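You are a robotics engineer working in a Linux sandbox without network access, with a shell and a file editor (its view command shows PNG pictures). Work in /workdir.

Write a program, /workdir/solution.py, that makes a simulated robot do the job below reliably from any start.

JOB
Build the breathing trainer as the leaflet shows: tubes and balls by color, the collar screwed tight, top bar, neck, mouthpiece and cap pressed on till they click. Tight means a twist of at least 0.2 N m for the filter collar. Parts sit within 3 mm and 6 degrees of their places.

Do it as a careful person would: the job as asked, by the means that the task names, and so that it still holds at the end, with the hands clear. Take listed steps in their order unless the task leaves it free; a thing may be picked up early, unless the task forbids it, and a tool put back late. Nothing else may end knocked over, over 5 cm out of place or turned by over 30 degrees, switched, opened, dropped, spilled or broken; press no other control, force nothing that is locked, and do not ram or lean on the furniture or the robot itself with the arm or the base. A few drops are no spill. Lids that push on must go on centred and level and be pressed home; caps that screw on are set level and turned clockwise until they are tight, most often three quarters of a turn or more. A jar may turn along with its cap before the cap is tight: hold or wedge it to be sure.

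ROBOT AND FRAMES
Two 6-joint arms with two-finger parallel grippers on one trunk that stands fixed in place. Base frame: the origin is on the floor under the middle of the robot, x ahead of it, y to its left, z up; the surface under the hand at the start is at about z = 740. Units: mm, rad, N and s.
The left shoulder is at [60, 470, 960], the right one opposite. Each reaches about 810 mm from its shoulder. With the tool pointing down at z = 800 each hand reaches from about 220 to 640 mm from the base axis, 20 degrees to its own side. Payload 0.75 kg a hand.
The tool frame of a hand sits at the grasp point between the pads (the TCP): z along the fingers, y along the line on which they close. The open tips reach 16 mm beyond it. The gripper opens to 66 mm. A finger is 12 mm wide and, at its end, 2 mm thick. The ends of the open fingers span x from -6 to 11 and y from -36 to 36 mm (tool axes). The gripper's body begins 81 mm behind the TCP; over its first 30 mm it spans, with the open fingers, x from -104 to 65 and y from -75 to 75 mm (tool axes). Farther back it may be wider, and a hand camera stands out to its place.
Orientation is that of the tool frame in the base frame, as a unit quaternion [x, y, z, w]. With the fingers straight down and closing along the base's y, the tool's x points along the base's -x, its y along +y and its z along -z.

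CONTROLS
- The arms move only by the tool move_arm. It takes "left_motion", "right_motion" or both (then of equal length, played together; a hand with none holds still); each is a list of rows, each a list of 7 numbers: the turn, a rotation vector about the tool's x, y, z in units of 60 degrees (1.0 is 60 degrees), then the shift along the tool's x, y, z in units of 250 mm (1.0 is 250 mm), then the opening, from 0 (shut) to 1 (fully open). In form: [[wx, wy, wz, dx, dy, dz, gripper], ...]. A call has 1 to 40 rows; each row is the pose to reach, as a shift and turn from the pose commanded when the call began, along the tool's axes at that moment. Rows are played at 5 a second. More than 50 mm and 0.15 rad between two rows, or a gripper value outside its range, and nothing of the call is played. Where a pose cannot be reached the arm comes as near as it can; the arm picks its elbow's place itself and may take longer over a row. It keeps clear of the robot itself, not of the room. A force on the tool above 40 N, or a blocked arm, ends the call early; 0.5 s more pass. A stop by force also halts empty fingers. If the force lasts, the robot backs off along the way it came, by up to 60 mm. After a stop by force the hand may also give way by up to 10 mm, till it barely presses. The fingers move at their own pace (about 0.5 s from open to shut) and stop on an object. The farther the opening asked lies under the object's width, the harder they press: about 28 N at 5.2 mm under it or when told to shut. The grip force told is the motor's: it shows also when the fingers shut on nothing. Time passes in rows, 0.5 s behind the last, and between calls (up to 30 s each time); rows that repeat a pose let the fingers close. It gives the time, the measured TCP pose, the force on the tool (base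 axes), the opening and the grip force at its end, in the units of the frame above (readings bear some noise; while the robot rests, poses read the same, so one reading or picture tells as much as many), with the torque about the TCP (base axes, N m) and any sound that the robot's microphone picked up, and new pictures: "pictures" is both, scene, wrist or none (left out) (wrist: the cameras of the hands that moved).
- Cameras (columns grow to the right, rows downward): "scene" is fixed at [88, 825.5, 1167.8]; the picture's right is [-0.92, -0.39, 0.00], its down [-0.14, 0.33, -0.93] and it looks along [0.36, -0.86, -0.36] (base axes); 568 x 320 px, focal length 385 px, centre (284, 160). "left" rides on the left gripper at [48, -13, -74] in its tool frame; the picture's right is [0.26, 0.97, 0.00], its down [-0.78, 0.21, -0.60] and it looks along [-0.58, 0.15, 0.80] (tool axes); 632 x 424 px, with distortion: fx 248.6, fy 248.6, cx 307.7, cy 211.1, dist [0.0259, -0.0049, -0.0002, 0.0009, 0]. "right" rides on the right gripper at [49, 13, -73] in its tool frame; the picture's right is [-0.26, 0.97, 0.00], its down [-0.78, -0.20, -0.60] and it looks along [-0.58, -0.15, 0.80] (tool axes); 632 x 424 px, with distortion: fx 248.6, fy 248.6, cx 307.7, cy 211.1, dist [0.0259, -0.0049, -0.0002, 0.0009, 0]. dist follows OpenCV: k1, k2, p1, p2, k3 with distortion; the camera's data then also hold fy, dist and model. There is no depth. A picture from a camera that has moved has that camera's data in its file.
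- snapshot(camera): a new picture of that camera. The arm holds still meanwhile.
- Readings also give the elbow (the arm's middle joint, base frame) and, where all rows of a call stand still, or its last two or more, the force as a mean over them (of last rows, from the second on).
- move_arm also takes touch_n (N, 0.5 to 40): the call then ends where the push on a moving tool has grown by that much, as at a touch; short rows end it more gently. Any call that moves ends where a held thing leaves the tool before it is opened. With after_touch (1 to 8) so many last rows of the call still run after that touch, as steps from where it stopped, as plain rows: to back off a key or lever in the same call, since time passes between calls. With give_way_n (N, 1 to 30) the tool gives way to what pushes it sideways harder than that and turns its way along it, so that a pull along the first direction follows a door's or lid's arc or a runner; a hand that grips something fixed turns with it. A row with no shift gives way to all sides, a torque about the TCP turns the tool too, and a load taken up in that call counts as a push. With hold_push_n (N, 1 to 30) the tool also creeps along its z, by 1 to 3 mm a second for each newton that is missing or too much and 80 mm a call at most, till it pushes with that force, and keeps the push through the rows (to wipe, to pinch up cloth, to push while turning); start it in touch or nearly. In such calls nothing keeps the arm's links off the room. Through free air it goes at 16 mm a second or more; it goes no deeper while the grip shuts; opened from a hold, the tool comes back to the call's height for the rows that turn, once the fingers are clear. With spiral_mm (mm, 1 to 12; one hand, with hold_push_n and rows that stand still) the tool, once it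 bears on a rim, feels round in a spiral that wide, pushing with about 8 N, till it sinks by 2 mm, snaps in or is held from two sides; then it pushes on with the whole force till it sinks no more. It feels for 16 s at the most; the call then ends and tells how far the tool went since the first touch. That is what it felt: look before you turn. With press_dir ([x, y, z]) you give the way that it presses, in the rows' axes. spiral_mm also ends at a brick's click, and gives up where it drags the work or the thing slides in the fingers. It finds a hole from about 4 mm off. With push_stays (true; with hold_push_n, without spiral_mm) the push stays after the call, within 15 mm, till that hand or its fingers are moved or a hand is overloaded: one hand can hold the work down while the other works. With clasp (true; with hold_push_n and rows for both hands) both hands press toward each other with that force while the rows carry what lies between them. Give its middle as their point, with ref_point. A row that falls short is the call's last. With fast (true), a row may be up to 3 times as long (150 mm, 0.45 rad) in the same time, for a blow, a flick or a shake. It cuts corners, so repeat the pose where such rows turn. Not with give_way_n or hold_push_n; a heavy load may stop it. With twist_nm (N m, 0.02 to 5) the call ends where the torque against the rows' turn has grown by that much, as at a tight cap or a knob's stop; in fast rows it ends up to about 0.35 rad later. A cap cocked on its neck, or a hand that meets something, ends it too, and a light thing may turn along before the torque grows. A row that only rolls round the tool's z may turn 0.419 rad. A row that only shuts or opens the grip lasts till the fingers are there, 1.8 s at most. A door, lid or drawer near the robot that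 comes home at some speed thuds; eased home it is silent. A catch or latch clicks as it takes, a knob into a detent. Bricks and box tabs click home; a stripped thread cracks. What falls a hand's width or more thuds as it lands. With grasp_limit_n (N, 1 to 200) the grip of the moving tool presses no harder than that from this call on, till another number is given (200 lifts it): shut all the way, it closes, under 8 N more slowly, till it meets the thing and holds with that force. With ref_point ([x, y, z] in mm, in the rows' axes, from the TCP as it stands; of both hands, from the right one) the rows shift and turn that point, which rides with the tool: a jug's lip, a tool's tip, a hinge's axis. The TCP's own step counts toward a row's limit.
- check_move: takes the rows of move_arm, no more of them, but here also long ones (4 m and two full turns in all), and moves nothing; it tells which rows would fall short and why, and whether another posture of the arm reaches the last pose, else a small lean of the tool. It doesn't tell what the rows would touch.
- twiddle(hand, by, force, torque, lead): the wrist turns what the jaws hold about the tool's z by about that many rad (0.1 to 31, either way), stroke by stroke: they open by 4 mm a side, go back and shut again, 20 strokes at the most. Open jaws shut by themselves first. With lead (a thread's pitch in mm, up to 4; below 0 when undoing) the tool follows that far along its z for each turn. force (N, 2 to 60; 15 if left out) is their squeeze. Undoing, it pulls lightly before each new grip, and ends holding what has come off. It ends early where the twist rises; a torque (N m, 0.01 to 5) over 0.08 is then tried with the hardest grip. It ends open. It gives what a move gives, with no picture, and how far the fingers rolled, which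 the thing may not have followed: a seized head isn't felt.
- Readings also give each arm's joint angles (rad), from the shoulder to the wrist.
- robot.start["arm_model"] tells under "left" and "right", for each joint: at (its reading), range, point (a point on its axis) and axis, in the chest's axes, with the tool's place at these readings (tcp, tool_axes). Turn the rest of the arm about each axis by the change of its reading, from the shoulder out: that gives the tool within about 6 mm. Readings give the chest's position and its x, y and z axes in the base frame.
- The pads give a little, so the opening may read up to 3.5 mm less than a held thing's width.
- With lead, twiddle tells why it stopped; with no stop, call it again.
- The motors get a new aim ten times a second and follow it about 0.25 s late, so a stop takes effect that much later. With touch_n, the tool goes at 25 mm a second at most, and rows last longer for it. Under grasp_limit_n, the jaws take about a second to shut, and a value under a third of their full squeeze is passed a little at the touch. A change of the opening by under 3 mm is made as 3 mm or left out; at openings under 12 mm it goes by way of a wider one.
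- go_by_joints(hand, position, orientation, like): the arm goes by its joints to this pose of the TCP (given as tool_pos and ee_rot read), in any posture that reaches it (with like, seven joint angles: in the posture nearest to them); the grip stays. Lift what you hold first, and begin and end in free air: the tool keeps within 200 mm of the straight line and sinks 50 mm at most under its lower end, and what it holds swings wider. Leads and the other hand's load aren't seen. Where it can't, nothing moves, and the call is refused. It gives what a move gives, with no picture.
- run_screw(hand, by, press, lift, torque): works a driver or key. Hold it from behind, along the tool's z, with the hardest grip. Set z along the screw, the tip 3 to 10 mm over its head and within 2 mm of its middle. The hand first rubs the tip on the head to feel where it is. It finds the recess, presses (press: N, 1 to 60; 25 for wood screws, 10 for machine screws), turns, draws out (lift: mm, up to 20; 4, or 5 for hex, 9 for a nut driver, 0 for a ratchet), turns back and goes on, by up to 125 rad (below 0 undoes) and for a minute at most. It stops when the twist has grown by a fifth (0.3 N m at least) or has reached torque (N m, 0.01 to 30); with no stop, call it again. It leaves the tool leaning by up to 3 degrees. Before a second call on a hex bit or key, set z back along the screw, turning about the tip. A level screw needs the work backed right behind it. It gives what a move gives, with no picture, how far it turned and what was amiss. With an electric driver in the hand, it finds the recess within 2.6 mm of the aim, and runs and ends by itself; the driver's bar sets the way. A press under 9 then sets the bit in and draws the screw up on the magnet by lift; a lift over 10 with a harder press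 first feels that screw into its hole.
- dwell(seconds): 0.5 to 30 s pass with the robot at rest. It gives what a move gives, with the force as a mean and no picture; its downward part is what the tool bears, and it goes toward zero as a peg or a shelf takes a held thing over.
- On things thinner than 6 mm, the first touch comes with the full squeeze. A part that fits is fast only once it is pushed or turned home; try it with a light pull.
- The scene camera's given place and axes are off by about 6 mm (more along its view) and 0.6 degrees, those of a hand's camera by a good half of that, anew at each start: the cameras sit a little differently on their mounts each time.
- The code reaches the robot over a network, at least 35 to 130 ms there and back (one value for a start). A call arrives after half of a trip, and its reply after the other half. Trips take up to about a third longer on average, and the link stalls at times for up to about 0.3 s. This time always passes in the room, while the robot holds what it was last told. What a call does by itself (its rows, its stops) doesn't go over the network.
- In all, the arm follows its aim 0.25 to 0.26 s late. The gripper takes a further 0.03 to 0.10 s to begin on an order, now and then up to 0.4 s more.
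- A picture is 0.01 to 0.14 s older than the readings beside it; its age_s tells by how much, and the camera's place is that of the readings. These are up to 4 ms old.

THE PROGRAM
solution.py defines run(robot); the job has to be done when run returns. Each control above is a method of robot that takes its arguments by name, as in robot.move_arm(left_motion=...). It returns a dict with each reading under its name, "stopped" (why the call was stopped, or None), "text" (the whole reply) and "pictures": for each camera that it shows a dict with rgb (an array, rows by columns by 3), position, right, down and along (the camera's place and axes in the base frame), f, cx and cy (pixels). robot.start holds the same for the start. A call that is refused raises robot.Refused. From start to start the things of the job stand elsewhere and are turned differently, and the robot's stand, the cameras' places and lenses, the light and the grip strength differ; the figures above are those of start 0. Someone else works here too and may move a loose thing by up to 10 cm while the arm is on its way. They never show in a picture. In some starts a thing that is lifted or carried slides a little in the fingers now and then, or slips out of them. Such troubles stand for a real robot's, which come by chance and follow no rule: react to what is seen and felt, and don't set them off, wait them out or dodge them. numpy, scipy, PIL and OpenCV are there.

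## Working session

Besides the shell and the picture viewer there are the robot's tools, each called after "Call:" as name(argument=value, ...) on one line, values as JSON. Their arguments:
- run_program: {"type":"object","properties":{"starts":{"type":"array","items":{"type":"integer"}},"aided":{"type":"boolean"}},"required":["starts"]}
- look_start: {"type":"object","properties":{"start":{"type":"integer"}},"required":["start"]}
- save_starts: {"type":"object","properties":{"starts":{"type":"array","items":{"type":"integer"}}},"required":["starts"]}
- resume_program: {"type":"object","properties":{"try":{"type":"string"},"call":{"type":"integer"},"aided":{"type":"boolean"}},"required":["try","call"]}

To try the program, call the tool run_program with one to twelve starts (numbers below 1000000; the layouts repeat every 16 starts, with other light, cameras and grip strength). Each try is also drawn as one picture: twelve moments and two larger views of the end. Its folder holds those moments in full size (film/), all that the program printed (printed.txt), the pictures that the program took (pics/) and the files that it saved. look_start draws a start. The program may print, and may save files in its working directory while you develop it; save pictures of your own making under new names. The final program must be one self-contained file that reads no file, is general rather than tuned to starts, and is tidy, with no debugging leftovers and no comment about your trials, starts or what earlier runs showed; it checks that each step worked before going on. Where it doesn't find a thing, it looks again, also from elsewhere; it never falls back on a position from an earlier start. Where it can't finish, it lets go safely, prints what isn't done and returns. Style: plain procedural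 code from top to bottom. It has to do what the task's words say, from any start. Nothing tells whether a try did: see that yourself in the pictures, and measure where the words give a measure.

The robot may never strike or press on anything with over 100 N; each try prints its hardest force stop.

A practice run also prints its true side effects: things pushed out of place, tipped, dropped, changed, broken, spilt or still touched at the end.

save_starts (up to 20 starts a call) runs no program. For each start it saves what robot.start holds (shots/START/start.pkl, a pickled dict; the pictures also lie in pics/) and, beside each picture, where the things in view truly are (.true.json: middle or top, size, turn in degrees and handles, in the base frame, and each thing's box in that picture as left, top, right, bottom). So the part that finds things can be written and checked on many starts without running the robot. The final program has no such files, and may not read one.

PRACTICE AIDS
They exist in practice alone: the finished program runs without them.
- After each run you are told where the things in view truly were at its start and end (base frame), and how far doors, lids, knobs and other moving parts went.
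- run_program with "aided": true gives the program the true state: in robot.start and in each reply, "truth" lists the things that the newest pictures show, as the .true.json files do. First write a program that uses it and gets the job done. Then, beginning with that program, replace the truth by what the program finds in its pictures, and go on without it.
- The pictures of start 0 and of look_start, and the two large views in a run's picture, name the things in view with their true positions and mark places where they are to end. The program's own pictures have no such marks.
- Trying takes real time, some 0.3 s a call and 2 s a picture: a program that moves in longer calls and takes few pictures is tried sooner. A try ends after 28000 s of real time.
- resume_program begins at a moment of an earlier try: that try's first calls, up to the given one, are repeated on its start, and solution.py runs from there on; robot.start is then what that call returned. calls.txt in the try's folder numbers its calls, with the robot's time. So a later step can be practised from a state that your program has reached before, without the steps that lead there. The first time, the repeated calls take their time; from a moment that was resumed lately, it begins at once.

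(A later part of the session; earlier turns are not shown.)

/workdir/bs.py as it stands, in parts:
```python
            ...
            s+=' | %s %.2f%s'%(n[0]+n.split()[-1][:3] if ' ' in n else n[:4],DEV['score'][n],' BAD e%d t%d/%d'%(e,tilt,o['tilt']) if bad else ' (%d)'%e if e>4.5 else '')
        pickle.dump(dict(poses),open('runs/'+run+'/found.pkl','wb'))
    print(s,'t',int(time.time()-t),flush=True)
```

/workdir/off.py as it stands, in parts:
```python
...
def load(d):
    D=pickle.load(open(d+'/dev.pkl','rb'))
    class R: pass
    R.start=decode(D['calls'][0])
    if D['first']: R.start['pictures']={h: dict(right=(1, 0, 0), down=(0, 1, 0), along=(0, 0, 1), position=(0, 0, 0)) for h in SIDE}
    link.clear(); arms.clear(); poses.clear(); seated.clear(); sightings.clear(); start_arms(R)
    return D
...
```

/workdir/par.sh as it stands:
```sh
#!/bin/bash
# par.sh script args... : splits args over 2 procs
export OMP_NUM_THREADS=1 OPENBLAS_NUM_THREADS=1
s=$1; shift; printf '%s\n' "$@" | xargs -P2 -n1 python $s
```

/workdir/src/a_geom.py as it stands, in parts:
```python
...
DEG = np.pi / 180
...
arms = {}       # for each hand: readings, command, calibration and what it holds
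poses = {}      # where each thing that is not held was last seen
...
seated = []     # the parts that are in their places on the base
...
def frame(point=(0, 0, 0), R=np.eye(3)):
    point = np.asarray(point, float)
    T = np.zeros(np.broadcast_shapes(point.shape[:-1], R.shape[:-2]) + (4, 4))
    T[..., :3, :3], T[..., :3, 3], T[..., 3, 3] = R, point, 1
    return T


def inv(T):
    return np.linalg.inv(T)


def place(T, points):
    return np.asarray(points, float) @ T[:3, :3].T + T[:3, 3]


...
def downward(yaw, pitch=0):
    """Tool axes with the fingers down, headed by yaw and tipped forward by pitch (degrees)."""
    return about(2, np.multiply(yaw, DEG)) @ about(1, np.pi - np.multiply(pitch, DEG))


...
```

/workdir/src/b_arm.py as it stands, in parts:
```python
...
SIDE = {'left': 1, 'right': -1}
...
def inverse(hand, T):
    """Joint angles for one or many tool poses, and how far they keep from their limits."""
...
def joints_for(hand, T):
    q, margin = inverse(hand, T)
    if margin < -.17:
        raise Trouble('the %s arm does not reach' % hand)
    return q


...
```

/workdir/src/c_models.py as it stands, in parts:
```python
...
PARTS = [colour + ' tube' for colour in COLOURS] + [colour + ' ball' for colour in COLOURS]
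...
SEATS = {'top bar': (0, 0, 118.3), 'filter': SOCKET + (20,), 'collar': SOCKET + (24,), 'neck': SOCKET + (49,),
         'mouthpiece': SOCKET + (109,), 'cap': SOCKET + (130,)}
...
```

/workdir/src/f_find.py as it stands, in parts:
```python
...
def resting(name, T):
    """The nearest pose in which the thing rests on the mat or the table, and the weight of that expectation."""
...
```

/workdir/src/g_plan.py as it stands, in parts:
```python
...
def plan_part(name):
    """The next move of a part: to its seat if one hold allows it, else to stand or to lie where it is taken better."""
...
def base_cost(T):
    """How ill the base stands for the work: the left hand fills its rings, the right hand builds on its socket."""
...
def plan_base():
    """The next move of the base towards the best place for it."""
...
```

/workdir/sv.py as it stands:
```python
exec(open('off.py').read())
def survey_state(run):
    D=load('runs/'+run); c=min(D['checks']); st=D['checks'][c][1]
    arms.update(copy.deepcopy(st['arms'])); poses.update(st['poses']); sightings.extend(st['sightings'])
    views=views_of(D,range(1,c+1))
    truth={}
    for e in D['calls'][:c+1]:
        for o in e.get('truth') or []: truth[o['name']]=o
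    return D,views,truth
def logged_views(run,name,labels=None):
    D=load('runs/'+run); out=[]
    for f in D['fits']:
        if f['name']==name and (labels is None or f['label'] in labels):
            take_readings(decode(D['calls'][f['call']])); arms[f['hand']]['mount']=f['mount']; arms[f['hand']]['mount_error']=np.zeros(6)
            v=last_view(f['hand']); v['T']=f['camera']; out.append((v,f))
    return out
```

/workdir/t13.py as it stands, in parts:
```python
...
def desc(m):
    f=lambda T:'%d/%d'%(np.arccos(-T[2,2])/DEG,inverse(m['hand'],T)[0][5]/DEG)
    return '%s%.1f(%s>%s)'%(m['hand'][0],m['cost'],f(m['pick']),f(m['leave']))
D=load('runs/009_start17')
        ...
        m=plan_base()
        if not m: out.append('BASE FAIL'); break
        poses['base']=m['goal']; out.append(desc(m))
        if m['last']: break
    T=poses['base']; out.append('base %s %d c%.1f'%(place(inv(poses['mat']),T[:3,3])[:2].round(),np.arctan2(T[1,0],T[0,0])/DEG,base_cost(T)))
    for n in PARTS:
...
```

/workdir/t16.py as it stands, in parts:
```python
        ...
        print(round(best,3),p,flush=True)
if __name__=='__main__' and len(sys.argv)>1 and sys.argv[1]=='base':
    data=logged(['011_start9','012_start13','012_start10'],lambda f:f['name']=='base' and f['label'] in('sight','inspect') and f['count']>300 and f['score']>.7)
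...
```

```bash
cd /workdir && export OMP_NUM_THREADS=1 OPENBLAS_NUM_THREADS=1; sed -i "s/if D\['first'\]:/if D.get('first'):/" off.py; cat > pl.py <<'E'
# pl.py run : plan on found poses
exec(open('sv.py').read())
def desc(m):
    f=lambda T:'%d/%d'%(np.arccos(-T[2,2])/DEG,inverse(m['hand'],T)[0][5]/DEG)
    return '%s%.1f(%s>%s)'%(m['hand'][0],m['cost'],f(m['pick']),f(m['leave']))
def plan_all(s):
    for h in SIDE: arms[h]['reading']=joints_for(h,frame((280,400*SIDE[h],1000),downward(0,0)))
    t=time.time(); out=[]
    for k in range(3):
        m=plan_base()
        if not m: out.append('BASE FAIL'); break
        poses['base']=m['goal']; out.append(desc(m))
        if m['last']: break
    T=poses['base']; out.append('base %s %d c%.1f'%(place(inv(poses['mat']),T[:3,3])[:2].round(),np.arctan2(T[1,0],T[0,0])/DEG,base_cost(T)))
    for n in PARTS:
        o=[]
        for k in range(5):
            m=plan_part(n)
            if not m: o.append('FAIL'); pickle.dump((dict(poses),list(seated),n),open('/tmp/fail_%s_%s.pkl'%(s,n.replace(' ','')),'wb')); break
            o.append(desc(m))
            if m['seating']: break
            poses[n]=m['goal']
        poses[n]=poses['base']@frame(SEATS[n]); seated.append(n)
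        if len(o)>2 or 'FAIL' in o or m['cost']>3: out.append(n+':'+' '.join(o))
        elif len(o)>1: out.append(n+':2')
    print(s,int(time.time()-t),' | '.join(out),flush=True)
if __name__=='__main__':
  for run in sys.argv[1:]:
    D=load('runs/'+run); poses.update(pickle.load(open('runs/'+run+'/found.pkl','rb')))
    for n in PARTS: poses[n]=resting(n,poses[n])[0]
    plan_all(run[9:])
E
time ./par.sh pl.py $(cat sruns); printf '%s\n' "[6]" "[9]" "[15]"| xargs -P2 -n1 python t13.py
```

```text
33 26 l15.8(29/112>29/-102) | base [-40. -12.] -80 c6.4 | yellow tube:2 | filter:r3.3(9/-108>10/0) | collar:2 | neck:r3.8(0/33>0/66) r3.3(45/-48>45/-140) r0.5(0/-5>0/-134)
6 33 r28.4(15/44>15/17) | base [-60.   0.] -59 c13.9 | red tube:FAIL | green tube:l3.4(10/-7>10/2) r0.5(0/0>0/122) | red ball:l3.4(0/27>14/-7) | yellow ball:l3.6(0/-6>0/3) l3.1(0/3>14/-6) | green ball:l6.6(0/4>14/-136) r3.2(14/-88>0/-131) | neck:r2.9(0/27>0/-88) r2.7(45/-141>44/34) r0.0(0/2>0/2) | mouthpiece:r6.2(29/36>29/-47) r3.4(45/-141>44/36) r0.6(0/2>0/2) | cap:r0.8(9/32>9/-3) r0.7(0/-4>0/2)
9 39 l0.1(0/-37>0/-80) | base [-50. -12.] -50 c0.0 | red tube:l7.2(21/10>15/-118) l6.3(46/112>44/31) l0.0(0/34>0/-7) | neck:r3.0(0/51>0/-101) r2.7(45/33>45/145) r0.0(0/-2>0/5)
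15 73 r5.8(0/-44>0/-11) | base [-30.  36.] -10 c2.9 | yellow tube:l0.3(10/-4>10/-1) l0.0(0/0>0/18) | green tube:l12.1(21/29>15/8) r3.5(45/45>45/142) r0.7(10/-4>10/39) | filter:r2.6(9/0>9/-1) r2.5(0/-2>0/-29) | neck:r3.1(0/47>0/-94) r2.7(45/-141>44/-34) r0.0(0/-2>0/-14) | mouthpiece:r3.5(0/19>0/-91) r3.4(45/38>45/143) r0.6(0/0>0/0)/workdir/pl.py:4: RuntimeWarning: invalid value encountered in arccos
  f=lambda T:'%d/%d'%(np.arccos(-T[2,2])/DEG,inverse(m['hand'],T)[0][5]/DEG)
Traceback (most recent call last):
  File "/workdir/pl.py", line 31, in <module>
    plan_all(run[9:])
    ~~~~~~~~^^^^^^^^^
  File "/workdir/pl.py", line 20, in plan_all
    o.append(desc(m))
             ~~~~^^^
  File "/workdir/pl.py", line 5, in desc
    return '%s%.1f(%s>%s)'%(m['hand'][0],m['cost'],f(m['pick']),f(m['leave']))
                                                   ~^^^^^^^^^^^
  File "/workdir/pl.py", line 4, in <lambda>
    f=lambda T:'%d/%d'%(np.arccos(-T[2,2])/DEG,inverse(m['hand'],T)[0][5]/DEG)
               ~~~~~~~^~~~~~~~~~~~~~~~~~~~~~~~~~~~~~~~~~~~~~~~~~~~~~~~~~~~~~~~
ValueError: cannot convert float NaN to integer
/workdir/pl.py:4: RuntimeWarning: invalid value encountered in arccos
  f=lambda T:'%d/%d'%(np.arccos(-T[2,2])/DEG,inverse(m['hand'],T)[0][5]/DEG)
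Traceback (most recent call last):
  File "/workdir/pl.py", line 31, in <module>
    plan_all(run[9:])
    ~~~~~~~~^^^^^^^^^
  File "/workdir/pl.py", line 20, in plan_all
    o.append(desc(m))
             ~~~~^^^
  File "/workdir/pl.py", line 5, in desc
    return '%s%.1f(%s>%s)'%(m['hand'][0],m['cost'],f(m['pick']),f(m['leave']))
                                                   ~^^^^^^^^^^^
  File "/workdir/pl.py", line 4, in <lambda>
    f=lambda T:'%d/%d'%(np.arccos(-T[2,2])/DEG,inverse(m['hand'],T)[0][5]/DEG)
               ~~~~~~~^~~~~~~~~~~~~~~~~~~~~~~~~~~~~~~~~~~~~~~~~~~~~~~~~~~~~~~~
ValueError: cannot convert float NaN to integer
/workdir/pl.py:4: RuntimeWarning: invalid value encountered in arccos
  f=lambda T:'%d/%d'%(np.arccos(-T[2,2])/DEG,inverse(m['hand'],T)[0][5]/DEG)
Traceback (most recent call last):
  File "/workdir/pl.py", line 31, in <module>
    plan_all(run[9:])
    ~~~~~~~~^^^^^^^^^
  File "/workdir/pl.py", line 20, in plan_all
    o.append(desc(m))
             ~~~~^^^
  File "/workdir/pl.py", line 5, in desc
    return '%s%.1f(%s>%s)'%(m['hand'][0],m['cost'],f(m['pick']),f(m['leave']))
                                                   ~^^^^^^^^^^^
  File "/workdir/pl.py", line 4, in <lambda>
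    f=lambda T:'%d/%d'%(np.arccos(-T[2,2])/DEG,inverse(m['hand'],T)[0][5]/DEG)
               ~~~~~~~^~~~~~~~~~~~~~~~~~~~~~~~~~~~~~~~~~~~~~~~~~~~~~~~~~~~~~~~
ValueError: cannot convert float NaN to integer
/workdir/pl.py:4: RuntimeWarning: invalid value encountered in arccos
  f=lambda T:'%d/%d'%(np.arccos(-T[2,2])/DEG,inverse(m['hand'],T)[0][5]/DEG)
Traceback (most recent call last):
  File "/workdir/pl.py", line 31, in <module>
    plan_all(run[9:])
    ~~~~~~~~^^^^^^^^^
  File "/workdir/pl.py", line 20, in plan_all
    o.append(desc(m))
             ~~~~^^^
  File "/workdir/pl.py", line 5, in desc
    return '%s%.1f(%s>%s)'%(m['hand'][0],m['cost'],f(m['pick']),f(m['leave']))
                                                   ~^^^^^^^^^^^
  File "/workdir/pl.py", line 4, in <lambda>
    f=lambda T:'%d/%d'%(np.arccos(-T[2,2])/DEG,inverse(m['hand'],T)[0][5]/DEG)
               ~~~~~~~^~~~~~~~~~~~~~~~~~~~~~~~~~~~~~~~~~~~~~~~~~~~~~~~~~~~~~~~
ValueError: cannot convert float NaN to integer
/workdir/pl.py:4: RuntimeWarning: invalid value encountered in arccos
  f=lambda T:'%d/%d'%(np.arccos(-T[2,2])/DEG,inverse(m['hand'],T)[0][5]/DEG)
Traceback (most recent call last):
  File "/workdir/pl.py", line 31, in <module>
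    plan_all(run[9:])
    ~~~~~~~~^^^^^^^^^
  File "/workdir/pl.py", line 20, in plan_all
    o.append(desc(m))
             ~~~~^^^
  File "/workdir/pl.py", line 5, in desc
    return '%s%.1f(%s>%s)'%(m['hand'][0],m['cost'],f(m['pick']),f(m['leave']))
                                                   ~^^^^^^^^^^^
  File "/workdir/pl.py", line 4, in <lambda>
    f=lambda T:'%d/%d'%(np.arccos(-T[2,2])/DEG,inverse(m['hand'],T)[0][5]/DEG)
               ~~~~~~~^~~~~~~~~~~~~~~~~~~~~~~~~~~~~~~~~~~~~~~~~~~~~~~~~~~~~~~~
ValueError: cannot convert float NaN to integer
/workdir/pl.py:4: RuntimeWarning: invalid value encountered in arccos
  f=lambda T:'%d/%d'%(np.arccos(-T[2,2])/DEG,inverse(m['hand'],T)[0][5]/DEG)
Traceback (most recent call last):
  File "/workdir/pl.py", line 31, in <module>
    plan_all(run[9:])
    ~~~~~~~~^^^^^^^^^
  File "/workdir/pl.py", line 20, in plan_all
    o.append(desc(m))
             ~~~~^^^
  File "/workdir/pl.py", line 5, in desc
    return '%s%.1f(%s>%s)'%(m['hand'][0],m['cost'],f(m['pick']),f(m['leave']))
                                                   ~^^^^^^^^^^^
  File "/workdir/pl.py", line 4, in <lambda>
    f=lambda T:'%d/%d'%(np.arccos(-T[2,2])/DEG,inverse(m['hand'],T)[0][5]/DEG)
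               ~~~~~~~^~~~~~~~~~~~~~~~~~~~~~~~~~~~~~~~~~~~~~~~~~~~~~~~~~~~~~~~
ValueError: cannot convert float NaN to integer
/workdir/pl.py:4: RuntimeWarning: invalid value encountered in arccos
  f=lambda T:'%d/%d'%(np.arccos(-T[2,2])/DEG,inverse(m['hand'],T)[0][5]/DEG)
Traceback (most recent call last):
  File "/workdir/pl.py", line 31, in <module>
    plan_all(run[9:])
    ~~~~~~~~^^^^^^^^^
  File "/workdir/pl.py", line 20, in plan_all
    o.append(desc(m))
             ~~~~^^^
  File "/workdir/pl.py", line 5, in desc
    return '%s%.1f(%s>%s)'%(m['hand'][0],m['cost'],f(m['pick']),f(m['leave']))
                                                   ~^^^^^^^^^^^
  File "/workdir/pl.py", line 4, in <lambda>
    f=lambda T:'%d/%d'%(np.arccos(-T[2,2])/DEG,inverse(m['hand'],T)[0][5]/DEG)
               ~~~~~~~^~~~~~~~~~~~~~~~~~~~~~~~~~~~~~~~~~~~~~~~~~~~~~~~~~~~~~~~
ValueError: cannot convert float NaN to integer
/workdir/pl.py:4: RuntimeWarning: invalid value encountered in arccos
  f=lambda T:'%d/%d'%(np.arccos(-T[2,2])/DEG,inverse(m['hand'],T)[0][5]/DEG)
Traceback (most recent call last):
  File "/workdir/pl.py", line 31, in <module>
    plan_all(run[9:])
    ~~~~~~~~^^^^^^^^^
  File "/workdir/pl.py", line 20, in plan_all
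    o.append(desc(m))
             ~~~~^^^
  File "/workdir/pl.py", line 5, in desc
    return '%s%.1f(%s>%s)'%(m['hand'][0],m['cost'],f(m['pick']),f(m['leave']))
                                                   ~^^^^^^^^^^^
  File "/workdir/pl.py", line 4, in <lambda>
    f=lambda T:'%d/%d'%(np.arccos(-T[2,2])/DEG,inverse(m['hand'],T)[0][5]/DEG)
               ~~~~~~~^~~~~~~~~~~~~~~~~~~~~~~~~~~~~~~~~~~~~~~~~~~~~~~~~~~~~~~~
ValueError: cannot convert float NaN to integer
/workdir/pl.py:4: RuntimeWarning: invalid value encountered in arccos
  f=lambda T:'%d/%d'%(np.arccos(-T[2,2])/DEG,inverse(m['hand'],T)[0][5]/DEG)
Traceback (most recent call last):
  File "/workdir/pl.py", line 31, in <module>
    plan_all(run[9:])
    ~~~~~~~~^^^^^^^^^
  File "/workdir/pl.py", line 20, in plan_all
    o.append(desc(m))
             ~~~~^^^
  File "/workdir/pl.py", line 5, in desc
    return '%s%.1f(%s>%s)'%(m['hand'][0],m['cost'],f(m['pick']),f(m['leave']))
                                                   ~^^^^^^^^^^^
  File "/workdir/pl.py", line 4, in <lambda>
    f=lambda T:'%d/%d'%(np.arccos(-T[2,2])/DEG,inverse(m['hand'],T)[0][5]/DEG)
               ~~~~~~~^~~~~~~~~~~~~~~~~~~~~~~~~~~~~~~~~~~~~~~~~~~~~~~~~~~~~~~~
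ValueError: cannot convert float NaN to integer
/workdir/pl.py:4: RuntimeWarning: invalid value encountered in arccos
  f=lambda T:'%d/%d'%(np.arccos(-T[2,2])/DEG,inverse(m['hand'],T)[0][5]/DEG)
Traceback (most recent call last):
  File "/workdir/pl.py", line 31, in <module>
    plan_all(run[9:])
    ~~~~~~~~^^^^^^^^^
  File "/workdir/pl.py", line 20, in plan_all
    o.append(desc(m))
             ~~~~^^^
  File "/workdir/pl.py", line 5, in desc
    return '%s%.1f(%s>%s)'%(m['hand'][0],m['cost'],f(m['pick']),f(m['leave']))
                                                   ~^^^^^^^^^^^
  File "/workdir/pl.py", line 4, in <lambda>
    f=lambda T:'%d/%d'%(np.arccos(-T[2,2])/DEG,inverse(m['hand'],T)[0][5]/DEG)
               ~~~~~~~^~~~~~~~~~~~~~~~~~~~~~~~~~~~~~~~~~~~~~~~~~~~~~~~~~~~~~~~
ValueError: cannot convert float NaN to integer
/workdir/pl.py:4: RuntimeWarning: invalid value encountered in arccos
  f=lambda T:'%d/%d'%(np.arccos(-T[2,2])/DEG,inverse(m['hand'],T)[0][5]/DEG)
Traceback (most recent call last):
  File "/workdir/pl.py", line 31, in <module>
    plan_all(run[9:])
    ~~~~~~~~^^^^^^^^^
  File "/workdir/pl.py", line 20, in plan_all
    o.append(desc(m))
             ~~~~^^^
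  File "/workdir/pl.py", line 5, in desc
    return '%s%.1f(%s>%s)'%(m['hand'][0],m['cost'],f(m['pick']),f(m['leave']))
                                                   ~^^^^^^^^^^^
  File "/workdir/pl.py", line 4, in <lambda>
    f=lambda T:'%d/%d'%(np.arccos(-T[2,2])/DEG,inverse(m['hand'],T)[0][5]/DEG)
               ~~~~~~~^~~~~~~~~~~~~~~~~~~~~~~~~~~~~~~~~~~~~~~~~~~~~~~~~~~~~~~~
ValueError: cannot convert float NaN to integer
/workdir/pl.py:4: RuntimeWarning: invalid value encountered in arccos
  f=lambda T:'%d/%d'%(np.arccos(-T[2,2])/DEG,inverse(m['hand'],T)[0][5]/DEG)
Traceback (most recent call last):
  File "/workdir/pl.py", line 31, in <module>
    plan_all(run[9:])
    ~~~~~~~~^^^^^^^^^
  File "/workdir/pl.py", line 20, in plan_all
    o.append(desc(m))
             ~~~~^^^
  File "/workdir/pl.py", line 5, in desc
    return '%s%.1f(%s>%s)'%(m['hand'][0],m['cost'],f(m['pick']),f(m['leave']))
                                                   ~^^^^^^^^^^^
  File "/workdir/pl.py", line 4, in <lambda>
    f=lambda T:'%d/%d'%(np.arccos(-T[2,2])/DEG,inverse(m['hand'],T)[0][5]/DEG)
               ~~~~~~~^~~~~~~~~~~~~~~~~~~~~~~~~~~~~~~~~~~~~~~~~~~~~~~~~~~~~~~~
ValueError: cannot convert float NaN to integer

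real	2m8.781s
user	4m7.547s
sys	0m5.495s
```

```bash
cd /workdir && ls && wc -l src/*.py && cat src/a_geom.py src/b_arm.py
```

```text
a.txt
b.txt
basefits2.pkl
body.py
bs.py
cal009.pkl
close.pkl
crops.py
dev_head.py
err2.py
err2b.py
fg.pkl
fing.py
fitbase.py
fv.py
g.pkl
lay.py
lib.py
mk.py
mont.py
off.py
old
par.sh
pics
pl.py
refine.py
runs
shots
solution.py
src
sruns
start0
strict.txt
sv.py
t1.py
t10.py
t11.py
t12.py
t13.py
t14.py
t15.py
t16.py
t17.py
t18.py
t19.py
t2.py
t20.py
t3.py
t4.py
t5.py
t6.py
t7.py
t8.py
t9.py
v
vis.py
   96 src/a_geom.py
  190 src/b_arm.py
  132 src/c_models.py
  271 src/d_vision.py
   44 src/dev.py
   74 src/e_calib.py
  230 src/f_find.py
  241 src/g_plan.py
  527 src/h_work.py
   90 src/i_main.py
 1895 total
"""Builds the breathing trainer.

The hand cameras find the parts by fitting models of them to the pictures, and views of the base
calibrate the arms. The base is set where both hands reach it; then each part is picked up, turned
upright by way of the mat where it has to be, put in its place and checked there.
Lengths are in mm, angles in rad, poses are 4 x 4 matrices in the robot's base frame.
"""
import cv2
import numpy as np
from scipy.spatial.transform import Rotation

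DEG = np.pi / 180
UP = np.array([0., 0., 1.])
TABLE_Z, MAT_Z = 740., 746.

link = {}       # the robot, its last reply and the number of clicks heard
arms = {}       # for each hand: readings, command, calibration and what it holds
poses = {}      # where each thing that is not held was last seen
astray = {}     # for each thing that is lost, a point near which it was
seated = []     # the parts that are in their places on the base
sightings = []  # views of the base, for the calibration


class Trouble(Exception):
    """A step did not work."""


# ---------------------------------------------------------------- geometry

def unit(v):
    return v / np.maximum(np.linalg.norm(v, axis=-1, keepdims=True), 1e-9)


def turn(vector):
    return Rotation.from_rotvec(vector).as_matrix()


def about(axis, angle):
    """Rotations by one or many angles about the x, y or z axis (0, 1, 2)."""
    angle = np.asarray(angle, float)
    i, j = (axis + 1) % 3, (axis + 2) % 3
    R = np.zeros(angle.shape + (3, 3))
    R[..., axis, axis] = 1
    R[..., i, i] = R[..., j, j] = np.cos(angle)
    R[..., j, i] = np.sin(angle)
    R[..., i, j] = -np.sin(angle)
    return R


def frame(point=(0, 0, 0), R=np.eye(3)):
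    point = np.asarray(point, float)
    T = np.zeros(np.broadcast_shapes(point.shape[:-1], R.shape[:-2]) + (4, 4))
    T[..., :3, :3], T[..., :3, 3], T[..., 3, 3] = R, point, 1
    return T


def inv(T):
    return np.linalg.inv(T)


def place(T, points):
    return np.asarray(points, float) @ T[:3, :3].T + T[:3, 3]


def shifted(T, shift):
    return frame(T[..., :3, 3] + shift, T[..., :3, :3])


def nudged(T, step):
    """The pose after a shift (first three numbers) and a turn about its own origin (last three)."""
    return frame(T[:3, 3] + step[:3], turn(step[3:]) @ T[:3, :3])


def gap(A, B):
    """The step that takes pose B to pose A."""
    return np.r_[A[:3, 3] - B[:3, 3], Rotation.from_matrix(A[:3, :3] @ B[:3, :3].T).as_rotvec()]


def angle_between(a, b):
    return np.arccos(np.clip(unit(a) @ unit(b), -1, 1))


def swing(a, b):
    """The least rotation that takes direction a to direction b."""
    return turn(unit(np.cross(a, b)) * angle_between(a, b))


def downward(yaw, pitch=0):
    """Tool axes with the fingers down, headed by yaw and tipped forward by pitch (degrees)."""
    return about(2, np.multiply(yaw, DEG)) @ about(1, np.pi - np.multiply(pitch, DEG))


def ramp(x, low, high):
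    return np.clip((x - low) / (high - low), 0, 1)


# ---------------------------------------------------------------- the arms

SIDE = {'left': 1, 'right': -1}
UPPER_ARM, FOREARM, TOOL_LENGTH, FULL_OPENING = np.array([59.55, 0, 300]), 300., 199.75, 66.
JOINT_LOW = np.array([-2.9, -1.6, 0.6, -2.6, 0.3, -2.85])
JOINT_HIGH = np.array([2.9, 1.1, 2.9, 2.6, 2.05, 2.85])
STIFFNESS = np.array([43, 265, 227, 10.4, 37, 10.4])         # N m for each rad of lag
FRICTION = np.array([.15, .15, .37, .15, .2, .15]) * DEG     # lag that a joint needs to move ...
LOAD_FRICTION = np.array([0, .08, 0, 0, 0, 0]) * DEG         # ... and more for each N m that it bears
SAG = np.array([0, -.15, 0, 0, 0, 0]) * DEG                  # lag at rest for each N m
FLEX = np.array([0, 0, -.17, 0, .32, 0]) * DEG               # bending behind the motor for each N m


def shoulder(hand):
    return np.array([60., 470. * SIDE[hand], 960.])


def chain(hand, q):
    """Tool pose, and a point and the axis of each joint, for one or many sets of joint angles."""
    s = -SIDE[hand]
    upper = about(2, s * q[..., 0]) @ about(1, q[..., 1])
    fore = upper @ about(1, q[..., 2])
    rolled = fore @ about(2, s * q[..., 3])
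    R = rolled @ about(1, q[..., 4]) @ about(2, s * q[..., 5])
    elbow = shoulder(hand) + upper @ UPPER_ARM
    wrist = elbow + FOREARM * fore[..., 2]
    root = shoulder(hand) + 0 * elbow
    points = np.stack([root, root, elbow, wrist, wrist, wrist], -2)
    axes = np.stack([s * UP + 0 * elbow, upper[..., 1], fore[..., 1], s * fore[..., 2], rolled[..., 1],
                     s * R[..., 2]], -2)
    return frame(wrist + TOOL_LENGTH * R[..., 2], R), points, axes


def forward(hand, q):
    return chain(hand, np.asarray(q))[0]


def inverse(hand, T):
    """Joint angles for one or many tool poses, and how far they keep from their limits."""
    s = -SIDE[hand]
    wrist = T[..., :3, 3] - TOOL_LENGTH * T[..., :3, 2] - shoulder(hand)
    length, bend = np.linalg.norm(UPPER_ARM), np.arctan2(UPPER_ARM[0], UPPER_ARM[2])
    cos = np.clip(((wrist ** 2).sum(-1) - length ** 2 - FOREARM ** 2) / (2 * length * FOREARM), -1, 1)
    fold = np.arccos(cos)
    heading = np.arctan2(wrist[..., 1], wrist[..., 0])
    lean = np.arctan2(np.hypot(wrist[..., 0], wrist[..., 1]), wrist[..., 2])
    lean -= np.arctan2(FOREARM * np.sin(fold), length + FOREARM * cos)
    M = about(1, -lean - fold) @ about(2, -heading) @ T[..., :3, :3]
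    q = np.stack([s * heading, lean - bend, fold + bend, s * np.arctan2(M[..., 1, 2], M[..., 0, 2]),
                  np.arccos(np.clip(M[..., 2, 2], -1, 1)), s * np.arctan2(M[..., 2, 1], -M[..., 2, 0])], -1)
    return q, np.minimum(q - JOINT_LOW, JOINT_HIGH - q).min(-1)


def jacobian(hand, q, point):
    _, points, axes = chain(hand, q)
    return np.vstack([np.cross(axes, point - points).T, axes.T])


def weight_torque(hand, q):
    T, points, axes = chain(hand, q)
    torque = np.zeros(6)
    for joint, mass, centre in ((1, .8, .3 * points[1] + .7 * points[2]), (2, .75, .4 * points[2] + .6 * points[3]),
                                (5, .9, points[3] + 90 * T[:3, 2])):
        moments = np.cross(centre - points, -9.81e-3 * mass * UP)
        torque[:joint + 1] += (moments * axes).sum(1)[:joint + 1]
    return torque


def true_joints(hand, reading=None):
    reading = arms[hand]['reading'] if reading is None else reading
    return reading + arms[hand]['offsets'] + FLEX * weight_torque(hand, reading)


def tool(hand, reading=None):
    return forward(hand, true_joints(hand, reading))


def take_readings(reply):
    link['reply'] = reply
    link['clicks'] += any(line.startswith('heard') and ('snap' in line or 'click' in line) for line in reply['text'].splitlines())
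    for hand, arm in arms.items():
        arm['reading'] = np.delete(np.array(reply[hand + '_joint angles'], float), 2)
        arm['opening'] = reply[hand + '_opening']


def start_arms(robot):
    link.update(robot=robot, clicks=0)
    arms.update({hand: dict(offsets=np.zeros(6), mount_error=np.zeros(6), held=None, grip=FULL_OPENING)
                 for hand in SIDE})
    take_readings(robot.start)
    for hand, arm in arms.items():
        picture = robot.start['pictures'][hand]
        axes = np.array([picture['right'], picture['down'], picture['along']]).T
        camera = frame(picture['position'], Rotation.from_matrix(axes).as_matrix())
        arm['mount'] = inv(forward(hand, arm['reading'])) @ camera
        arm['command'] = command_for(hand, true_joints(hand))


def command_for(hand, q, motion=0, load=None):
    """What the motors must be told so that the joints come to q, given the way they move and a load to exert."""
    weight = weight_torque(hand, q)
    command = q - arms[hand]['offsets'] + (SAG - FLEX) * weight
    command += (FRICTION + LOAD_FRICTION * np.abs(weight)) * np.clip(motion / (.06 * DEG), -1, 1)
    if load is not None:
        point, force = load
        command += jacobian(hand, q, point)[:3].T @ force / 1000 / STIFFNESS
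    return command


def play(hand, commands, pictures='none'):
    """Plays joint commands as rows, with more rows between them where they lie far apart."""
    arm, steps = arms[hand], []
    for a, b in zip([arm['command']] + commands, commands):
        step = gap(forward(hand, b), forward(hand, a))
        count = 1 + int(max(np.linalg.norm(step[:3]) / 42, np.linalg.norm(step[3:]) / .13))
        steps += [a + (b - a) * (i + 1) / count for i in range(count)]
    while steps:
        batch, steps = steps[:38], steps[38:]
        moves = inv(forward(hand, arm['command'])) @ forward(hand, batch)
        rows = np.c_[Rotation.from_matrix(moves[:, :3, :3]).as_rotvec() / (60 * DEG), moves[:, :3, 3] / 250,
                     np.full(len(batch), arm['grip'] / FULL_OPENING)]
        reply = link['robot'].move_arm(**{hand + '_motion': rows.tolist()}, pictures=pictures)
        take_readings(reply)
        arm['command'] = command_for(hand, true_joints(hand)) if reply['stopped'] else batch[-1]
        if reply['stopped']:
            raise Trouble('the %s arm was stopped: %s' % (hand, reply['stopped']))


def follow(hand, path):
    """Moves through a list of joint angles, leading each joint by the lag that its friction causes."""
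    before = [true_joints(hand)] + path[:-1]
    commands = [command_for(hand, q, q - last) for q, last in zip(path, before)]
    play(hand, commands + [commands[-1], command_for(hand, path[-1])])


def learn_lag(hand, q):
    """After a move to q through free air, what is missing tells where the motors' aim really lies."""
    arms[hand]['command'] = arms[hand]['command'] - .45 * np.clip(q - true_joints(hand), -2 * DEG, 2 * DEG)


def joint_path(hand, stations, pace=30):
    """Joint angles along straight lines between stations, at most pace mm apart, easing in at the end."""
    fine = np.vstack([np.linspace(a, b, 40) for a, b in zip(stations, stations[1:])])
    T = forward(hand, fine)
    turns = Rotation.from_matrix(T[1:, :3, :3] @ T[:-1, :3, :3].transpose(0, 2, 1)).magnitude()
    steps = np.maximum(np.linalg.norm(np.diff(T[:, :3, 3], axis=0), axis=1), 280 * turns)
    run = np.r_[0, np.cumsum(np.maximum(steps, 150 * np.abs(np.diff(fine, axis=0)).max(1)))]
    marks = np.linspace(0, run[-1], 2 + int(run[-1] / pace))[1:]
    marks = np.r_[marks[0] / 3, marks[:-1], run[-1] - marks[0] / 3, run[-1]]
    return list(np.stack([np.interp(marks, run, joint) for joint in fine.T], 1))


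def joints_for(hand, T):
    q, margin = inverse(hand, T)
    if margin < -.17:
        raise Trouble('the %s arm does not reach' % hand)
    return q


def settle(hand, goal, within=1., point=(0, 0, 0)):
    """Corrects the joints until the given point of the tool lies where the goal has it."""
    q = joints_for(hand, goal)
    for _ in range(8):
        error = place(goal, point) - place(tool(hand), point)
        if np.linalg.norm(error * [1, 1, .6]) < within and np.linalg.norm(gap(goal, tool(hand))[3:]) < .015 * within:
            break
        learn_lag(hand, q)
        follow(hand, [q])
    DEV['settle'].append((_, error, gap(goal, tool(hand))[3:] / DEG))  # DEV


def slide(hand, goal, pace=10):
    """Moves the tool along a straight line."""
    start = tool(hand)
    step = gap(goal, start)
    count = 1 + int(max(np.linalg.norm(step[:3]), 200 * np.linalg.norm(step[3:])) / pace)
    follow(hand, [joints_for(hand, nudged(start, step * (i + 1) / count)) for i in range(count)])


def set_grip(hand, opening):
    arms[hand]['grip'] = min(opening, FULL_OPENING)
    play(hand, [arms[hand]['command']] * 4)


def press(hand, goal, point, forces):
    """Pushes straight down at a point, with one force after the other, while the tool stays at the goal."""
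    q = joints_for(hand, goal)
    play(hand, [command_for(hand, q, load=(point, -force * UP)) for force in forces])
```

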